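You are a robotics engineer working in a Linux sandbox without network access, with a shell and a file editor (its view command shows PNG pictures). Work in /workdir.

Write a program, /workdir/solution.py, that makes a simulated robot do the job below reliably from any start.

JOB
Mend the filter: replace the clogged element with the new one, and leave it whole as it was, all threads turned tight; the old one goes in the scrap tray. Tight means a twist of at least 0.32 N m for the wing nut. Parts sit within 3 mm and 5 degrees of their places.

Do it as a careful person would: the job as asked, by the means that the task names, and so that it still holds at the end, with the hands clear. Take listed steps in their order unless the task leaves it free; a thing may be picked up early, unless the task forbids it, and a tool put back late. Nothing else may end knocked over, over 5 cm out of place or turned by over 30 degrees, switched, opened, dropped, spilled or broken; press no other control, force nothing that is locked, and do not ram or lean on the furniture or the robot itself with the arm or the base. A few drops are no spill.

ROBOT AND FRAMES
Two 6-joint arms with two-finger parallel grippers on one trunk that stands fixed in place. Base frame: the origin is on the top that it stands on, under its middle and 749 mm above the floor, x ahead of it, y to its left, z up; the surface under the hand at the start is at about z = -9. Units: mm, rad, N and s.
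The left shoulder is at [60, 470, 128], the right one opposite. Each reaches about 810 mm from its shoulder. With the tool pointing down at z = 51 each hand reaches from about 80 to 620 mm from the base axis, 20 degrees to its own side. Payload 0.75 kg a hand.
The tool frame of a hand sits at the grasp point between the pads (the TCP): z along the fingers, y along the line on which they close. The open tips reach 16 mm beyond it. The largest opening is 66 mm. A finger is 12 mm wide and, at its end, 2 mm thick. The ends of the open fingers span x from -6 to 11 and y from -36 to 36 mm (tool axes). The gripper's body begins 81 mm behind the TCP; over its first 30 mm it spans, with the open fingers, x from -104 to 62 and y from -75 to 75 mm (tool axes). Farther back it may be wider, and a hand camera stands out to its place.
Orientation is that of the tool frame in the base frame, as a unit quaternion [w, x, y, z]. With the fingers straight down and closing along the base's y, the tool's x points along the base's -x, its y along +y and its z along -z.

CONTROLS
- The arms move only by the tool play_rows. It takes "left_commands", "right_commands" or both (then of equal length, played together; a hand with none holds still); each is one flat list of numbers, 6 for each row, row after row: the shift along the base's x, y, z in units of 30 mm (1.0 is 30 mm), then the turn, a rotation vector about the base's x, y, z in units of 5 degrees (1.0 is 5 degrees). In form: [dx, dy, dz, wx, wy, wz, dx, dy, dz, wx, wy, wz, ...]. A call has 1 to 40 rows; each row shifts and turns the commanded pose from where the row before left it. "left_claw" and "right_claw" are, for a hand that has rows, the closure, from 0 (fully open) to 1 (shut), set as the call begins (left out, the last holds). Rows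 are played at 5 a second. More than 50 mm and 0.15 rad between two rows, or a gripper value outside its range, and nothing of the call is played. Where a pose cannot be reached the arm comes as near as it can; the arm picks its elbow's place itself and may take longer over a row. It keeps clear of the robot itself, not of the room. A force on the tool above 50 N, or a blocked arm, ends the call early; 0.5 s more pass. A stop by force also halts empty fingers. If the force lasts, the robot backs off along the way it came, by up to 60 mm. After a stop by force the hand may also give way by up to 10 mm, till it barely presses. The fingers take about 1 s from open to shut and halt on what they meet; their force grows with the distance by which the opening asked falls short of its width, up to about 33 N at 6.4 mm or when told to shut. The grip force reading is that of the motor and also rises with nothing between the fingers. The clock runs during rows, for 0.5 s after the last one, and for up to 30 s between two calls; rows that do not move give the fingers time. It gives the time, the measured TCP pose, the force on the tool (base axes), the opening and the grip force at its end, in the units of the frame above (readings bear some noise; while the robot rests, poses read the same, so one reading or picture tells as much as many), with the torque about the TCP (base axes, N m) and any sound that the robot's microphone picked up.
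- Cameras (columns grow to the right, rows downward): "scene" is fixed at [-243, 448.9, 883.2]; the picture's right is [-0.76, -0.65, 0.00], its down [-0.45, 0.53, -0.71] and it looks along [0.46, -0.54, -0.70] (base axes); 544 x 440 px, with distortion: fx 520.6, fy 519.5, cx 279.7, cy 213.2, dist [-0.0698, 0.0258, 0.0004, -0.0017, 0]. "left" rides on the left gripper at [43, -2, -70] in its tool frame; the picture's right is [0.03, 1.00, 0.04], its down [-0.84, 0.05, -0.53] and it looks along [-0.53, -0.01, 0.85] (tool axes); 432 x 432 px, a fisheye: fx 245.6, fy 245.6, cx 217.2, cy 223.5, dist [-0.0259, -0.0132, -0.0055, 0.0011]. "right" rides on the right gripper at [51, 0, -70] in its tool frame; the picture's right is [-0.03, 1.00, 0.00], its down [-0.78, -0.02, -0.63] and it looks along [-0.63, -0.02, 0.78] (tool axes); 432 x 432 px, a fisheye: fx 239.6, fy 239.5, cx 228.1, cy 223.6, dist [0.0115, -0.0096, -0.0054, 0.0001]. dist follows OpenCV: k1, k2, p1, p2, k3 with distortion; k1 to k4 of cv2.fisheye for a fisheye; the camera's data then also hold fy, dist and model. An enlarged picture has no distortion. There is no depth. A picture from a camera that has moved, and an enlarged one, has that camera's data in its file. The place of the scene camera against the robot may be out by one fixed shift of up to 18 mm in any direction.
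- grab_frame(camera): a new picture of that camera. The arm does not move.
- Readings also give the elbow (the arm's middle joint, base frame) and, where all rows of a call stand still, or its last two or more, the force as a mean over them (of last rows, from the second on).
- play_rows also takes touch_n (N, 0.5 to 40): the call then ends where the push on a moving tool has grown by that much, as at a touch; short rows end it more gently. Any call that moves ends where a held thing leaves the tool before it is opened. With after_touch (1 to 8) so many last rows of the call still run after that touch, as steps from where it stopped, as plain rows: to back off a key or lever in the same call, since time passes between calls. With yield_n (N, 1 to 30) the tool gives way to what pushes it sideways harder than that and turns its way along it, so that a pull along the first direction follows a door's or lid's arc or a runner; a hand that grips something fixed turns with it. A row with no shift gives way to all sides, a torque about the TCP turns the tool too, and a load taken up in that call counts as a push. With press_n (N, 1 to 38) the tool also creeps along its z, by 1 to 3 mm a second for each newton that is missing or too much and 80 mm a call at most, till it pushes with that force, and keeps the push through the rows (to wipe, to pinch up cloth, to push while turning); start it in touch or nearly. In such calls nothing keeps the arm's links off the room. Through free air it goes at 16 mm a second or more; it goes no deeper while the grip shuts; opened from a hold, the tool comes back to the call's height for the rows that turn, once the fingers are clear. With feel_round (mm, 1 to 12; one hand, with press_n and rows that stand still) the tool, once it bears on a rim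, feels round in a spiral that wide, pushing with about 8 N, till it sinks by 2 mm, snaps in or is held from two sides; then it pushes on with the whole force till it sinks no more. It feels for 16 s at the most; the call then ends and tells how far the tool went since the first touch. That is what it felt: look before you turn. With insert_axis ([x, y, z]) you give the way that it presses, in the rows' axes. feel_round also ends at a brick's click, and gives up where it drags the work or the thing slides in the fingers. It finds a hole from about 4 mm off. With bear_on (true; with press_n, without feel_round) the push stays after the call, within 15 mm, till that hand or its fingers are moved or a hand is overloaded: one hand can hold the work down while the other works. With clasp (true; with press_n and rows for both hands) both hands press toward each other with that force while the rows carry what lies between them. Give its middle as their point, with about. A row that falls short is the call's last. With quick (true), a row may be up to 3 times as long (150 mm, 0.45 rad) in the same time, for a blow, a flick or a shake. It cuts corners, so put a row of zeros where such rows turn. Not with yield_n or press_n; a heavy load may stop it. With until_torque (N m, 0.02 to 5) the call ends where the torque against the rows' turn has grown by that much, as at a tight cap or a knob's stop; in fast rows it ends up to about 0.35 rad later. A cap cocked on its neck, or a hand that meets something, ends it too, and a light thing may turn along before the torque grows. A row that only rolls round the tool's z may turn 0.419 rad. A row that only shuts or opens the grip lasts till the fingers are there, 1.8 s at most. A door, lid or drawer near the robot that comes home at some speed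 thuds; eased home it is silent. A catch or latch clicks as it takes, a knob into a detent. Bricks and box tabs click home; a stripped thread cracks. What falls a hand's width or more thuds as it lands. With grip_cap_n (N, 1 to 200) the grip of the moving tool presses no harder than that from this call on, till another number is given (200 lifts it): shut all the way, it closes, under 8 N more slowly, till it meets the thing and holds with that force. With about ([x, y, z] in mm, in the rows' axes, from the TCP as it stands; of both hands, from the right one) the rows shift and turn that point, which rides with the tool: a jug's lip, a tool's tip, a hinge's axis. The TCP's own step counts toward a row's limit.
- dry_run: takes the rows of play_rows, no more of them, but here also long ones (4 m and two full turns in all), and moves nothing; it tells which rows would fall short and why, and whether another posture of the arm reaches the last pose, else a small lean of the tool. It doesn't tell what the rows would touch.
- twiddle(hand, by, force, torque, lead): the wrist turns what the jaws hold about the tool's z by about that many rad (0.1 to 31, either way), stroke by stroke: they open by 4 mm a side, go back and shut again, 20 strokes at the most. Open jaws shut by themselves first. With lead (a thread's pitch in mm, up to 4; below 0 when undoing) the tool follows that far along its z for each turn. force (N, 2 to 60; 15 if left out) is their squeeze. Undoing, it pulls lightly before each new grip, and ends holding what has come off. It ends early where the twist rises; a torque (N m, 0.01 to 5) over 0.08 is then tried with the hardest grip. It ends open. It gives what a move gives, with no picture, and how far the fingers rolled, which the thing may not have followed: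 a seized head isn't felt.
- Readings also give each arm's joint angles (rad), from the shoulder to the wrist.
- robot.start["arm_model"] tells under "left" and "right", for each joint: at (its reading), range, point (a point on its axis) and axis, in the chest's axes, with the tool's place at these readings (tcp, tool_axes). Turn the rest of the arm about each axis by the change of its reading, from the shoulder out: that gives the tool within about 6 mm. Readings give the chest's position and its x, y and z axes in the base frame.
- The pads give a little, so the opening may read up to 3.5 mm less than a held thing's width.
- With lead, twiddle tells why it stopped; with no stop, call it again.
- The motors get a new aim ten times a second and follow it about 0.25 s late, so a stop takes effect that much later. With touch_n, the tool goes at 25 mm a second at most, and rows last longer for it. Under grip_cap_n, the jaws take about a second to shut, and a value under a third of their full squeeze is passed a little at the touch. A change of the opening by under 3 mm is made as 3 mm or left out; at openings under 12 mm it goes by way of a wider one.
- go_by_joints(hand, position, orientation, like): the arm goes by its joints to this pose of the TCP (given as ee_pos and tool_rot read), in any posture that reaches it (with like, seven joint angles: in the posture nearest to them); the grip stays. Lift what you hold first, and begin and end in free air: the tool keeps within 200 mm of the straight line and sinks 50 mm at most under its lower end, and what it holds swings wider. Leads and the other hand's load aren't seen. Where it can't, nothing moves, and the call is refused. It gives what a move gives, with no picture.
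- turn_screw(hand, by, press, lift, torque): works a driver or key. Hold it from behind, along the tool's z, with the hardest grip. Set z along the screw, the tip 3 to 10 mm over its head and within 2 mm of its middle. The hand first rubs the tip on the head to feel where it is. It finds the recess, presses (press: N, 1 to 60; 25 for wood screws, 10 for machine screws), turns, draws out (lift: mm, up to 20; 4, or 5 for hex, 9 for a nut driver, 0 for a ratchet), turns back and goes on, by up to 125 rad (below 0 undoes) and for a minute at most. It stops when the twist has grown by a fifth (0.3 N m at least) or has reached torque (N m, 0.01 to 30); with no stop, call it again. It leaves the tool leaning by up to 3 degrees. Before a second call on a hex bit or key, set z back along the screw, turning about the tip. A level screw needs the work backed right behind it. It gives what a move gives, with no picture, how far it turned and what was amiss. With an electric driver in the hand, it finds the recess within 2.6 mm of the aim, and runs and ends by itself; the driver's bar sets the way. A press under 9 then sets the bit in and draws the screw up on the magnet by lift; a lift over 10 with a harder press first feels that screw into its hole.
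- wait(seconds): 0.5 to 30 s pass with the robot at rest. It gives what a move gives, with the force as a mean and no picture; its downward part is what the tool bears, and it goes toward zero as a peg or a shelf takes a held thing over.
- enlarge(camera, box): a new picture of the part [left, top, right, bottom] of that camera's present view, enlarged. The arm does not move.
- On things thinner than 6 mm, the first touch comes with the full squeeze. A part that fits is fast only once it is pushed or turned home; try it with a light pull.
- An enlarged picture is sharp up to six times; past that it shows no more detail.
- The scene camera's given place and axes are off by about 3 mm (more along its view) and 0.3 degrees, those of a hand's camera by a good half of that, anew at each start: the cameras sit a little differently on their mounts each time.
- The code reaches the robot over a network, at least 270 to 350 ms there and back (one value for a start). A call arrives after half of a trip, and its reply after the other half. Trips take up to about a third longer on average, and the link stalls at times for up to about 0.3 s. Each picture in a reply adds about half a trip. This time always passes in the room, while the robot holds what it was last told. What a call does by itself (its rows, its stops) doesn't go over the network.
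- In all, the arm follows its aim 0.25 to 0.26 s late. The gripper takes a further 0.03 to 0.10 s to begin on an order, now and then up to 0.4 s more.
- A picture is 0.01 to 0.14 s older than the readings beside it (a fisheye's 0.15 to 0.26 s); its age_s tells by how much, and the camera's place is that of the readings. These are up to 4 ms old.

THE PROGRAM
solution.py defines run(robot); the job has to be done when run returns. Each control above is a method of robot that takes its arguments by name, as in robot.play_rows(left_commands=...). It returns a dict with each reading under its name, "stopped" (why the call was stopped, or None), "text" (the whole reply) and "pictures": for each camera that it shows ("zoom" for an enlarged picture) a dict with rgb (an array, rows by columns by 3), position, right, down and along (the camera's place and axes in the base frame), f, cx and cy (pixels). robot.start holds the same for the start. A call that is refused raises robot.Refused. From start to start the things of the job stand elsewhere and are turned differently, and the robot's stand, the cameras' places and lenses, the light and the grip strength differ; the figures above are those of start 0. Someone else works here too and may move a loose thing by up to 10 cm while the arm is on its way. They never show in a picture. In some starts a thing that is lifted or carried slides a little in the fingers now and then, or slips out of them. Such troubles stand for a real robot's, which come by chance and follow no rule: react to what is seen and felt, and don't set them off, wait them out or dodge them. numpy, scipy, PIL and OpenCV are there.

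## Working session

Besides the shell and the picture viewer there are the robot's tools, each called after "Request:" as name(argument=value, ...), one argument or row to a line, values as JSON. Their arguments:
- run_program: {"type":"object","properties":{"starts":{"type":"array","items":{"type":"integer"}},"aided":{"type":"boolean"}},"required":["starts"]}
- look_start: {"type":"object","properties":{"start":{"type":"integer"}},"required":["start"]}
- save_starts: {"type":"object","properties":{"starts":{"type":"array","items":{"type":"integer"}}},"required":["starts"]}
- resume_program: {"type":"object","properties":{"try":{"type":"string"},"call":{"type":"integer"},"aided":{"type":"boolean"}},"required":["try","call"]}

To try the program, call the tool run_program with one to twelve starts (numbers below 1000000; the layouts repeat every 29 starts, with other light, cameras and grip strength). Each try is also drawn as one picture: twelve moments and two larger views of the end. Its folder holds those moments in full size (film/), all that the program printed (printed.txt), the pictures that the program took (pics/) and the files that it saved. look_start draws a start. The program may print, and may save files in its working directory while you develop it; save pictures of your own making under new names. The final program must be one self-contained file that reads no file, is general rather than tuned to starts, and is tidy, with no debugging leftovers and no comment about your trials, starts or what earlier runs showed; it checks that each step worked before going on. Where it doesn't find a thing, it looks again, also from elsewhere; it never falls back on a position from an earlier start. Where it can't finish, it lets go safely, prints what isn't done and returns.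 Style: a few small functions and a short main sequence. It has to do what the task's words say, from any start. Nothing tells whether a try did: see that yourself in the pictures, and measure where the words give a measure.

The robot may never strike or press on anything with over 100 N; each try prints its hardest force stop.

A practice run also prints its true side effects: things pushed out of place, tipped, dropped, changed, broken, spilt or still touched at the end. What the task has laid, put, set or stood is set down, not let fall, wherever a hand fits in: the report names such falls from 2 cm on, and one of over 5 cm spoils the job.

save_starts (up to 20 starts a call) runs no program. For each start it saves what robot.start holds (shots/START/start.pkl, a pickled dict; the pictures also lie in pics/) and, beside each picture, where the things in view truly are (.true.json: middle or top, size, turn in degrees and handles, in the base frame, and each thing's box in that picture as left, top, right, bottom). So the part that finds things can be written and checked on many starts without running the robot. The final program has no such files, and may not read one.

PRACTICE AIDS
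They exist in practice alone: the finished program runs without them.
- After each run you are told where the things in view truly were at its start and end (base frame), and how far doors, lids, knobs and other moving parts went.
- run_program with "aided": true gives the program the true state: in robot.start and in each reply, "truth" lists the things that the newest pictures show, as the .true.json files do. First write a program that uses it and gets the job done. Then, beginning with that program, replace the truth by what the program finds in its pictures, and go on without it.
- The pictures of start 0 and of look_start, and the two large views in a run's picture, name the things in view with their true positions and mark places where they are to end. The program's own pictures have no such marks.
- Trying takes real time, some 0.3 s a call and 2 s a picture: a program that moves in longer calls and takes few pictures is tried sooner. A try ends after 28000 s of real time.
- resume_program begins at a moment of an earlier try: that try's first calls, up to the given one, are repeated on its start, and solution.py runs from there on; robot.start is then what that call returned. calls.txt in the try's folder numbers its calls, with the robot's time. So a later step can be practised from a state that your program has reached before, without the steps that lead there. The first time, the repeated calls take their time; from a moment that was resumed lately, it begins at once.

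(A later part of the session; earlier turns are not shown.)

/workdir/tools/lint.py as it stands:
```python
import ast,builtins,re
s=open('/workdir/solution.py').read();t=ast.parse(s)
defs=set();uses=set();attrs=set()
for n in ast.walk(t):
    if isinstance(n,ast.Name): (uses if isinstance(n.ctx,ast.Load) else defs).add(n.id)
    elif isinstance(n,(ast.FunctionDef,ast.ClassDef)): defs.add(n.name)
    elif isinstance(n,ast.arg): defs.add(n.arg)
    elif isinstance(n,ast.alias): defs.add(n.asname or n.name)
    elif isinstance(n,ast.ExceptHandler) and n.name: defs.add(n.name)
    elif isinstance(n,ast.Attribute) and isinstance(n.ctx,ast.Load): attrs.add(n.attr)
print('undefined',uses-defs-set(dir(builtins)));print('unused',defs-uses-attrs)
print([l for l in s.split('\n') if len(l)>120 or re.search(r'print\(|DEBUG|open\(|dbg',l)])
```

```bash
cd /workdir; ls src tools; cat fin.sh mk.sh; wc -l src/*
```

```text
src:
a_geom.py
b_view.py
c_shapes.py
d_arm.py
e_cal.py
f_bench.py
g_hand.py
h_nut.py
i_main.py

tools:
bare.py
bias.py
cal1.py
cand.py
common.py
cov2.py
ctl1.py
ctl2.py
dry.py
ed.py
fing1.py
fing2.py
fitkin.py
fr.py
fr2.py
front.py
geo0.py
geo1.py
geo2.py
green.py
guard.py
kin2.py
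leaf.py
lint.py
mc.py
mc2.py
mont.py
mount.py
mount2.py
mv.py
new2.py
nut0.py
nut1.py
nut2.py
old2.py
order.py
out1.py
prof.py
rec.py
rematch.py
room.py
seen.py
sfm.py
side1.py
side2.py
side3.py
slides.py
spot.py
spot3.py
spot4.py
sum.py
t_spot.py
vp.py
cd /workdir; cat src/*.py | grep -v '# DEBUG$' | python3 -c "
import sys,re;open('solution.py','w').write(re.sub(r'\n{4,}','\n\n\n',sys.stdin.read()))"; python3 -B -c "import solution"
cd /workdir; cat src/*.py dev/dbg.py > solution.py; python3 -B -c "import solution"
   94 src/a_geom.py
  111 src/b_view.py
  178 src/c_shapes.py
  214 src/d_arm.py
  117 src/e_cal.py
  209 src/f_bench.py
  201 src/g_hand.py
   88 src/h_nut.py
  142 src/i_main.py
 1354 total
```

```bash
cd /workdir; for f in src/*.py; do diff /tmp/src047/$(basename $f) $f; done
```

```text
21c21
<     return np.min(norm(np.maximum(outside, 0)) + np.minimum(outside.max(-1), 0))
---
>     return np.min(norm(np.maximum(outside, 0)) + np.minimum(outside.max(-1), 0), initial=np.inf)
47a48
>         self.covered, self.backdrop = self.table()[..., 0] > 240, np.empty((0, 3))
66a68,79
>     def note(self, view):
>         """Updates the backdrop: whatever else stands ahead is taken to rise from its near edge, like the leaflet."""
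>         points = self.table()
>         self.covered &= ~bare_in(view, points)
>         other = self.covered & (self.apart(points, None) > 60)
>         for frame in (self.base, self.tray):
>             other &= frame is None or across(points, frame[:3, 3]) > 115
>         other = ndimage.binary_opening(other, iterations=2)
>         points[..., 2] += np.minimum(11 * other.cumsum(0), 290)
>         self.backdrop = points[::3, ::3][other[::3, ::3]]
>         return view
> 
100c113
<         yield arm.look()
---
>         yield bench.note(arm.look())
147c160
<     """The points of the table at which the picture shows plain green."""
---
>     """The points of the table at which the picture shows plain green, neither as dark as a finger nor paper-white."""
150c163,164
<     return plain & (ndimage.median_filter(view.tinge(table, NOT_GREEN), 7) < -0.015)
---
>     light = shades[..., 1] - np.median(shades[across(table, view.camera[:3, 3]) < 200, 1])
>     return plain & (-0.6 < light) & (light < 0.4) & (ndimage.median_filter(view.tinge(table, NOT_GREEN), 7) < -0.015)
18a19,33
> def cross_over(bench, arm, end):
>     """Moves the raised hand to a pose; bends the way if the straight one passes the mast or the backdrop."""
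>     way = [arm.true_pose(joints) for joints in arm.course(end, 50)[0]]
>     ends = way[0], end
>     if crowding(way, MAST) > crowding(ends, MAST) + 0.3:
>         detour = way[len(way) // 2]
>         detour[:2, 3] = 230 * unit(sum(unit(tool[:2, 3]) for tool in ends))
>         arm.move(detour)
>     elif crowding(way, bench.backdrop) > crowding(ends, bench.backdrop) + 0.3:
>         detour = min(way, key=lambda tool: clearance(tool, bench.backdrop))
>         inward = (arm.shoulder - detour[:3, 3]) * [1, 1, 0]
>         arm.move(pose(unit(inward) * np.clip(norm(inward) - 170, 0, 80)) @ detour)
>     arm.move(end)
> 
> 
20c35
<     """Goes up, across, round the mast if that is in the way, and down to a pose."""
---
>     """Goes up, across and down to a pose."""
23c38
<         start, end = aloft(bench, arm.tool, below), aloft(bench, target, below)
---
>         start = aloft(bench, arm.tool, below)
26,31c41
<         between = [arm.true_pose(joints) for joints in arm.course(end, 50)[0]]
<         if crowding(between, MAST) > crowding([start, end], MAST) + 0.3:
<             detour = between[len(between) // 2]
<             detour[:2, 3] = 230 * unit(unit(start[:2, 3]) + unit(end[:2, 3]))
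<             arm.move(detour)
<         arm.move(end)
---
>         cross_over(bench, arm, aloft(bench, target, below))
59a70,71
>     on_table = not bench.on_stud(frame) and frame is not bench.tray
>     backdrop = bench.backdrop[on_table & (across(bench.backdrop, frame[:3, 3]) < 220)]
66,67c78,80
<             squeeze = crowding([low, (low + high) / 2, high], points)
<             choices.append((strain + 2 * likeness + squeeze * max(1, squeeze / 2), yaw))
---
>             squeeze, brush = (crowding([low, (low + high) / 2, high], things) for things in (points, backdrop))
>             cramp = squeeze * max(1, squeeze / 2) + np.interp(brush, (0, 1.5, 4, 10), (0, 0.8, 6, 9))
>             choices.append((strain + 2 * likeness + cramp, yaw))
80,81c93,95
<     choices, leans = [], LEANS[LEANS < 0.6 + part.hold / 100]  # any more, and the hand would meet the table
<     for arm, lean in itertools.product(bench.arms, leans):
---
>     most, dislike = (0.5, 6) if part.hold < 10 else (0.9, 1)  # a low grip leaves little room over the table
>     choices = []
>     for arm, lean in itertools.product(bench.arms, LEANS[LEANS < most]):
84c98
<         choices.append((cost + abs(lean) * (12 if lean < 0 or part is bench.nut else 1), arm, lean))
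---
>         choices.append((cost + max(dislike * lean, -12 * lean), arm, lean))
```

```bash
cd /workdir; sh fin.sh; python3 tools/lint.py; cp solution.py /tmp/final_candidate5.py; rm -rf /tmp/src050; cp -r src /tmp/src050; cat solution.py | sed -n 1,420p
```

```text
undefined set()
unused {'_', 'run', '__init__'}
['            print(f"Mishap: {trouble}")', '        print(f"Stopped: {trouble}")', '    print("Not done: " + "; ".join(step[0] for step in to_do) if to_do else "Done")']
"""Replaces the clogged element of the diesel filter.

Things are found by fitting their outlines to the pictures of the hand cameras, and both arms are first
calibrated on the filter itself. The main sequence is STEPS, at the end. Lengths are in mm, angles in rad.
"""
import contextlib
import itertools
from functools import partial

import cv2
import numpy as np
from scipy import ndimage
from scipy.optimize import least_squares
from scipy.spatial import ConvexHull
from scipy.spatial.transform import Rotation

X, Y, Z = np.eye(3)


class Trouble(Exception):
    """A step did not work."""


class Halted(Trouble):
    """A move did not get through."""


# ---------------------------------------------------------------- poses

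def rot(vector):
    return Rotation.from_rotvec(vector).as_matrix()


def rotvec(matrix):
    return Rotation.from_matrix(matrix).as_rotvec()


def pose(place=(0, 0, 0), axes=np.eye(3)):
    result = np.eye(4)
    result[:3, :3], result[:3, 3] = axes, place
    return result


def axes_pose(place, axes):
    """The pose with the given, slightly rounded, x, y and z axes."""
    return pose(place, Rotation.from_matrix(np.transpose(axes)).as_matrix())


def turn(vector):
    return pose(axes=rot(vector))


def step_pose(step):
    return pose(step[:3], rot(step[3:6]))


def step_of(change):
    return np.r_[change[:3, 3], rotvec(change[:3, :3])]


def raised(frame, height):
    return pose(Z * height) @ frame


def heading(vector):
    return np.arctan2(vector[1], vector[0])


def level(frame):
    return pose(frame[:3, 3], rot(Z * heading(frame[:, 0])))


def apply(frame, points):
    return np.asarray(points) @ frame[:3, :3].T + frame[:3, 3]


def norm(vectors):
    return np.linalg.norm(vectors, axis=-1)


def across(points, point):
    """Level distances."""
    return norm((points - point)[..., :2])


def unit(vectors):
    return vectors / np.maximum(norm(vectors), 1e-9)[..., None]


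def wrap(angle, period=2 * np.pi):
    return (angle + period / 2) % period - period / 2


inv = np.linalg.inv


# ---------------------------------------------------------------- pictures

class View:
    """A picture with its lens and the pose of its camera."""

    def __init__(self, picture, gains=1.0):
        self.lens = picture
        self.image = cv2.GaussianBlur(np.asarray(picture["rgb"], np.float32), (0, 0), 0.7) * np.float32(gains)
        self.camera = axes_pose(picture["position"], [picture[k] for k in ("right", "down", "along")])

    def project(self, points):
        lens, local = self.lens, apply(inv(self.camera), points)
        flat = local[..., :2] / np.maximum(local[..., 2:], 1e-3)
        radius = np.maximum(norm(flat), 1e-9)[..., None]
        if lens.get("model") == "fisheye":
            angle = np.arctan(radius)
            flat = flat / radius * angle * np.polyval([*lens["dist"][::-1], 1], np.minimum(angle, 1.1) ** 2)
        elif "dist" in lens:
            flat = flat * np.polyval([lens["dist"][1], lens["dist"][0], 1], np.minimum(radius, 1) ** 2)
        return flat * [lens["f"], lens.get("fy", lens["f"])] + [lens["cx"], lens["cy"]]

    def sample(self, pixels):
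        """The colours at these pixels; NaN outside the picture."""
        at = [pixels[..., 1], pixels[..., 0]]
        return np.stack([ndimage.map_coordinates(self.image[..., c], at, order=1, cval=np.nan) for c in range(3)], -1)

    def tinge(self, points, tint):
        """How strongly the picture has this tint at these points, whatever its brightness; 0 outside it."""
        colours = self.sample(self.project(points))
        return np.nan_to_num(colours @ tint / (colours.mean(-1) + 20))


def edge_offsets(view, pixels, normals, tints, reach):
    """For each pixel: how far along its normal the likeliest edge lies, and how clear that is (0 to 1)."""
    steps = np.arange(-2 * reach - 2, 2 * reach + 2.1, 0.5)
    line = pixels[:, None] + steps[:, None] * normals[:, None]
    beside = (normals[:, ::-1] * [1, -1])[:, None]
    colours = np.mean([view.sample(line + k * beside) for k in (-1.5, 0, 1.5)], 0)
    fall = np.nan_to_num(colours[:, :-4] - colours[:, 4:])
    signal = np.where(tints.any(1)[:, None], np.einsum("nkc,nc->nk", fall, tints), norm(fall) / 2)
    before, middle, after = signal[:, :-2], signal[:, 1:-1], signal[:, 2:]
    peaks = (middle > before) & (middle >= after) & (middle > 2)
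    places = steps[3:-3] + 0.25 * (after - before) / np.maximum(2 * middle - before - after, 1e-6) * peaks
    best = np.argmax(peaks * np.sqrt(np.abs(middle)) * np.exp(-0.5 * (places / reach) ** 2), 1)
    best = np.arange(len(best)), best
    return places[best], peaks[best] * np.clip((middle[best] - 2) / 5, 0, 1)


def fit(view, outline, guess, slack, reach=4.0):
    """Slides an outline from its guessed pose onto the edges of the picture.

    slack: how far the guess may be off along and about its own axes; reach: how far to seek edges.
    Returns the pose and the share of the outline that shows there.
    """
    frame, stiffness = guess, np.diag(1 / np.square(slack))
    for stage in range(9):
        points, tangents, tints = outline(apply(inv(frame), view.camera[:3, 3]))
        pixels = view.project(apply(frame, points))
        normals = unit(view.project(apply(frame, points + 0.1 * tangents)) - pixels)[:, ::-1] * [-1, 1]
        slopes = np.transpose([((view.project(apply(frame @ step_pose(step), points)) - pixels) * normals).sum(1)
                               for step in np.eye(6) * 1e-4]) / 1e-4
        width = max(1.5, reach * np.median(norm(slopes[:, :3])) * 0.65 ** stage)
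        offsets, clear = edge_offsets(view, pixels, normals, tints, width)
        step = np.zeros(6)
        for _ in range(5):
            weights = clear / (1 + ((offsets - slopes @ step) / (0.7 * width)) ** 2) ** 2 / (0.5 * width) ** 2
            pull = slopes.T @ (weights * offsets) - stiffness @ step_of(inv(guess) @ frame)
            step = np.linalg.solve(slopes.T * weights @ slopes + stiffness, pull)
        frame = frame @ step_pose(step)
    return frame, np.mean(clear * (np.abs(offsets - slopes @ step) < 1.2))


def scores(view, outline, frames, gap=3.0):
    """How well (-1 to 1) the colours on both sides of the outline suit each of these neighbouring poses."""
    edge = outline(apply(inv(frames[len(frames) // 2]), view.camera[:3, 3]))
    points, tangents, tints = edge[:, ::1 + edge.shape[1] // 90]
    outward = gap * np.cross(tangents, Z)
    inner, outer = (view.sample(view.project(side @ frames[:, :3, :3].transpose(0, 2, 1) + frames[:, None, :3, 3]))
                    for side in (points - outward, points + outward))
    contrast = np.nan_to_num(((inner - outer) * tints).sum(-1))
    return np.mean(contrast / (np.abs(contrast) + 8), 1)


def likeliest(view, outline, frames, count, apart, gap=3.0):
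    """So many of the poses that score best, no two of them close together."""
    if count and len(frames):
        marks = scores(view, outline, frames, gap)
        for _ in range(min(count, len(frames))):
            best = frames[marks.argmax()]
            marks[norm((frames - best)[:, :3, 3]) < apart] = -1
            yield best


def clearest(fits):
    return max(fits, key=lambda result: result[1])


def grid(reach, spacing):
    """Level offsets within a circle."""
    line = np.arange(-(reach // spacing), reach // spacing + 1) * spacing
    offsets = np.array(list(itertools.product(line, line, [0.0])))
    return offsets[norm(offsets) <= reach]


def shifted(frame, offsets):
    frames = np.tile(frame, (len(offsets), 1, 1))
    frames[:, :3, 3] += offsets
    return frames


# ---------------------------------------------------------------- outlines
# An outline maps the place of the eye to edge points, their tangents (the thing lies on their left)
# and tints: the mix of red, green and blue in which the thing exceeds what lies beside it.

ANY, BRIGHT, DARK, BROWN = (0, 0, 0), (0.2, 0.2, 0.2), (-0.3, -0.3, -0.3), (0.8, -0.15, -0.65)
NOT_GREEN, BLUE, BRASS, AMBER = (0.5, -1, 0.5), (-0.3, -0.7, 1), (0.7, 0.1, -0.6), (0.9, -0.3, -0.5)
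CREAM = (1, -0.2, -0.4)


def edges(starts, ends, tint):
    return np.array([(starts + ends) / 2, unit(ends - starts), np.broadcast_to(tint, starts.shape)])


def path(corners, tint, spacing=3.0):
    sides = [np.linspace(a, b, 2 + int(norm(np.subtract(b, a)) / spacing)) for a, b in zip(corners, corners[1:])]
    return np.hstack([edges(side[:-1], side[1:], tint) for side in sides])


def circle(radius, height, tint, count=72, centre=(0, 0)):
    angles = np.linspace(0, 2 * np.pi, count + 1)
    points = np.c_[radius * np.cos(angles), radius * np.sin(angles), 0 * angles] + [*centre, height]
    return edges(points[:-1], points[1:], tint)


def hull(frame, radius, *heights, count=12):
    """Points round an upright cylinder."""
    return apply(frame, np.vstack([circle(radius, height, ANY, count)[0] for height in heights]))


def facing(rim, eye):
    """Which of the walls under a level rim the eye sees."""
    return ((eye - rim[0]) * np.cross(rim[1], Z)).sum(1) > 0


def silhouette(rim, depth, eye):
    """The outline of an upright prism: its top rim, or its foot where the wall shows."""
    rim[0, facing(rim, eye), 2] -= depth
    return rim


def unhidden(outline, eye, radius, top):
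    """The part of an outline that a cylinder round the z axis does not hide."""
    points, sight = outline[0], eye - outline[0]
    nearest = -(points * sight)[:, :2].sum(1) / np.maximum(norm(sight[:, :2]) ** 2, 1e-9)
    nearest = np.clip(nearest, 0, np.maximum((top - points[:, 2]) / sight[:, 2], 0))
    return outline[:, norm((points + sight * nearest[:, None])[:, :2]) > radius]


def base_outline(eye, hidden=(31, 134)):
    """The plate, its bolts and the seat, at nominal size; the origin is on the table under the stud."""
    plate = path([(75, 55, 5), (-75, 55, 5), (-75, -55, 5), (75, -55, 5), (75, 55, 5)], NOT_GREEN)
    hexagon = [(6.24 * np.cos(a), 6.24 * np.sin(a), 12.1) for a in np.arange(7) * np.pi / 3]
    tops = [path(np.add(hexagon, (x, y, 0)), BRIGHT, 4) for x in (-63.1, 63.1) for y in (-43.1, 43.1)]
    return unhidden(np.hstack([silhouette(plate, 3.4, eye), circle(34.3, 35.7, BRIGHT, 36), *tops]), eye, *hidden)


def filter_outline(eye):
    return np.hstack([base_outline(eye), silhouette(circle(29, 128.9, BLUE, 120), 8.9, eye)])


def scaled(outline, scale):
    return lambda eye: outline(eye / scale) * np.array([scale, 1, 1])[:, None, None]


def fingers_outline(width):
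    finger = np.add([(12.2, 10.46, -4.1), (8.3, 1.5, 15.75), (8.3, -0.05, 15.75), (-1.5, -0.16, 15.5),
                     (-17.85, 4.42, -29.1)], Y * width / 2)
    both = np.hstack([path(finger, DARK, 1), path(finger[::-1] * [1, -1, 1], DARK, 1)])
    return lambda eye: both


def cover_rim(eye):
    return silhouette(circle(29, 8.9, BLUE, 120), 8.9, eye)


def cover_outline(eye):
    """The hole's mouth, high on the dome, tells an upright cover from an overturned one."""
    return np.hstack([cover_rim(eye), circle(5.1, 13, DARK, 120)])


WING = np.array([(7.7, 14.4), (12.15, 23.45), (13.95, 24.2), (19.5, 24.45), (21.2, 21.7), (21.8, 15.4)])


def wing_outline(eye, way):
    side, half_turn = np.insert(WING, 1, -1.85, 1), np.array([way, way, 1])
    seen = np.flatnonzero(((eye * half_turn - side[1:]) * np.cross(np.diff(side, axis=0), Y)).sum(1) > 0)
    side = side[seen.min(initial=2):seen.max(initial=2) + 2]
    return path(np.vstack([side, side[::-1] * [1, -1, 1]]) * half_turn, BROWN, 1.5)


def nut_outline(eye):
    foot = near_half(circle(9.4, 0, BROWN, 36), eye)
    return np.hstack([circle(7.1, 13.4, BRASS, 36), circle(4.35, 13.4, np.negative(BRASS), 24),
                      foot[:, np.abs(foot[0, :, 1]) > 3], wing_outline(eye, 1), wing_outline(eye, -1)])


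def flanks(eye, low, high, tint, radius):
    """The two upright edges of a cylinder."""
    bearing, half = np.arctan2(eye[1], eye[0]), np.arccos(min(radius / max(norm(eye[:2]), 1), 0.99))
    left, right = (rot(Z * (bearing + angle)) @ X * radius for angle in (-half, half))
    return np.hstack([path([left + Z * high, left + Z * low], tint), path([right + Z * low, right + Z * high], tint)])


def near_half(rim, eye):
    return rim[:, facing(rim, eye)]


def ring_outline(eye):
    return np.hstack([silhouette(circle(29, 25.3, AMBER, 120), 25.3, eye), flanks(eye, 2, 23, AMBER, 29),
                      near_half(circle(25.3, 25.3, np.negative(AMBER)), eye)])


def element_outline(eye, rim, pleats):
    top = circle(29, 56.7, rim, 90)
    top[2, facing(top, eye)] = BRIGHT
    return np.hstack([top, circle(26.25, 57.8, pleats, 48), circle(11, 57.8, np.negative(pleats), 30),
                      circle(5.15, 54.7, DARK, 16), near_half(circle(29, 1.3, ANY, 90), eye),
                      flanks(eye, 8, 46, ANY, 28.5)])


def old_outline(eye):
    return element_outline(eye, ANY, DARK)


def new_outline(eye):
    return element_outline(eye, BRIGHT, BRASS)


def cover_underside(eye):
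    return np.hstack([silhouette(circle(29, 14, BLUE, 120), 8.9, eye), circle(5.1, 12.5, DARK, 60),
                      circle(7.1, 14.5, DARK, 60)])


def side_outline(eye, pieces, tint):
    """The outline of convex pieces, each given by its corners."""
    def shadow(points):
        local = (points - eye) @ rot(unit(np.cross(Z, eye)) * np.arccos(unit(eye)[2]))
        return local / local[:, 2:]

    hulls = [ConvexHull(shadow(piece)[:, :2]) for piece in pieces]
    edge = np.hstack([path(piece[[*h.vertices, h.vertices[0]]], tint, 2) for piece, h in zip(pieces, hulls)])
    return edge[:, np.all([(shadow(edge[0]) @ h.equations.T).max(1) > -1e-6 for h in hulls], 0)]


def nut_side(eye):
    wing = np.array([(x, y, z) for x, z in [(6.2, 11), *WING[1:], (12.4, 4.8), (8, 4.2)] for y in (-1.8, 1.8)])
    hub = np.vstack([hull(pose(), 9.3, 0, count=24), hull(pose(), 7, 13.2, count=24)])
    return side_outline(eye, [hub, wing, wing * [-1, 1, 1]], BROWN)


def cover_side(eye):
    return side_outline(eye, [hull(pose(), 28.9, 0, 9.4, count=48)], BLUE)


def ring_side(eye):
    return side_outline(eye, [hull(pose(), 28.9, 0, 25.4, count=48)], AMBER)


def element_side(eye, tint=AMBER):
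    """The stripe tells the top from the foot."""
    stripe = np.hstack([circle(28.3, 43, DARK, 120), circle(28.3, 45.3, BRIGHT, 120)])
    return np.hstack([side_outline(eye, [hull(pose(), 28.8, 0.3, 57.5, count=48)], tint), near_half(stripe, eye)])


def new_side(eye):
    return element_side(eye, CREAM)


def lying(outline, pivot, height=29.0, angle=np.pi / 2, spin=0.0):
    """A side outline for the thing toppled toward -x, with this point of its axis so high over the origin."""
    body = pose(Z * height, rot(-Y * angle)) @ pose(-Z * pivot, rot(Z * spin))

    def turned(eye):
        points, tangents, tints = outline(apply(inv(body), eye))
        return np.array([apply(body, points), tangents @ body[:3, :3].T, tints])
    return turned


# ---------------------------------------------------------------- arms

DOWN = np.diag([-1.0, 1.0, -1.0])
TIP = 16.0
LINK_WEIGHTS = 7.8, 7.4, 6.9  # N: upper arm, forearm and hand
SAG = np.array([0, 3.6, 0, 2.2, 0, 0, 0]) / 1000  # how far each joint gives under 1 N m
FRICTION = np.array([5.2, 9, 0, 6.5, 0.7, 1, 4.5]) / 1000  # how far each joint trails its aim
HAND_BOXES = np.array([[(-104, -75, -230), (70, 75, -81)], [(-25, -55, -81), (20, 55, TIP)],
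                       [(30, -25, -100), (70, 25, -55)]])
MAST = np.vstack([hull(pose(), 52, 15, 45), hull(pose(), 27, *range(70, 700, 30))])
FOOT = np.vstack([hull(pose(), 142, 10, count=30), hull(pose(), 115, 25, 50, 80, count=30)])
TRUNK = np.vstack([MAST, FOOT + (60, 470, 0), FOOT + (60, -470, 0)])


def clearance(tool, points):
    """How far the hand keeps off these points; below 0 if they lie inside it."""
    local = apply(inv(tool), points)[:, None]
    outside = np.maximum(HAND_BOXES[:, 0] - local, local - HAND_BOXES[:, 1])
    return np.min(norm(np.maximum(outside, 0)) + np.minimum(outside.max(-1), 0), initial=np.inf)


class Arm:
    """One arm, driven in true poses: it corrects for its joints' offsets, sag and friction."""

    def __init__(self, robot, side):
        self.robot, self.side = robot, side
        self.model = {key: np.array(value) for key, value in robot.start["arm_model"][side].items()}
        self.chest = pose(robot.start["chest position"])
        self.shoulder = apply(self.chest, self.model["point"][1])
        self.home = self.shoulder * [1, 0.75, 0] + [190, 0, 330]
        self.sense = np.sign(self.model["axis"][6] @ self.model["tool_axes"][2])
        self.errors = np.zeros(14)
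        self.part = None
        self.bias = np.zeros(7)
        self.note(robot.start)
        self.aim = self.joints
```

```bash
cd /workdir/tools; timeout 500 python3 dry.py job 25 11 1 2>&1 | tail -40
```

```text
25 | r j6 0.48..1.92 j5 0.03 j7 0.07 j4 2.37 err 0 lean 0.48 low 73 mast 26 | r j6 0.81..1.65 j5 0.01 j7 0.19 j4 2.66 err 0 lean 0.48 low 107 mast 26
11 | l j6 0.35..1.92 j5 0.03 j7 0.19 j4 2.31 err 0 lean 0.48 low 68 mast 71 | r j6 0.49..1.92 j5 0.02 j7 0.05 j4 2.36 err 0 lean 0.48 low 103 mast 55
1 | r j6 0.73..1.92 j5 0.01 j7 0.08 j4 1.71 err 0 lean 0.40 low 78 mast 69 | r j6 0.94..1.81 j5 0.03 j7 0.05 j4 1.67 err 0 lean 0.40 low 106 mast 69
```

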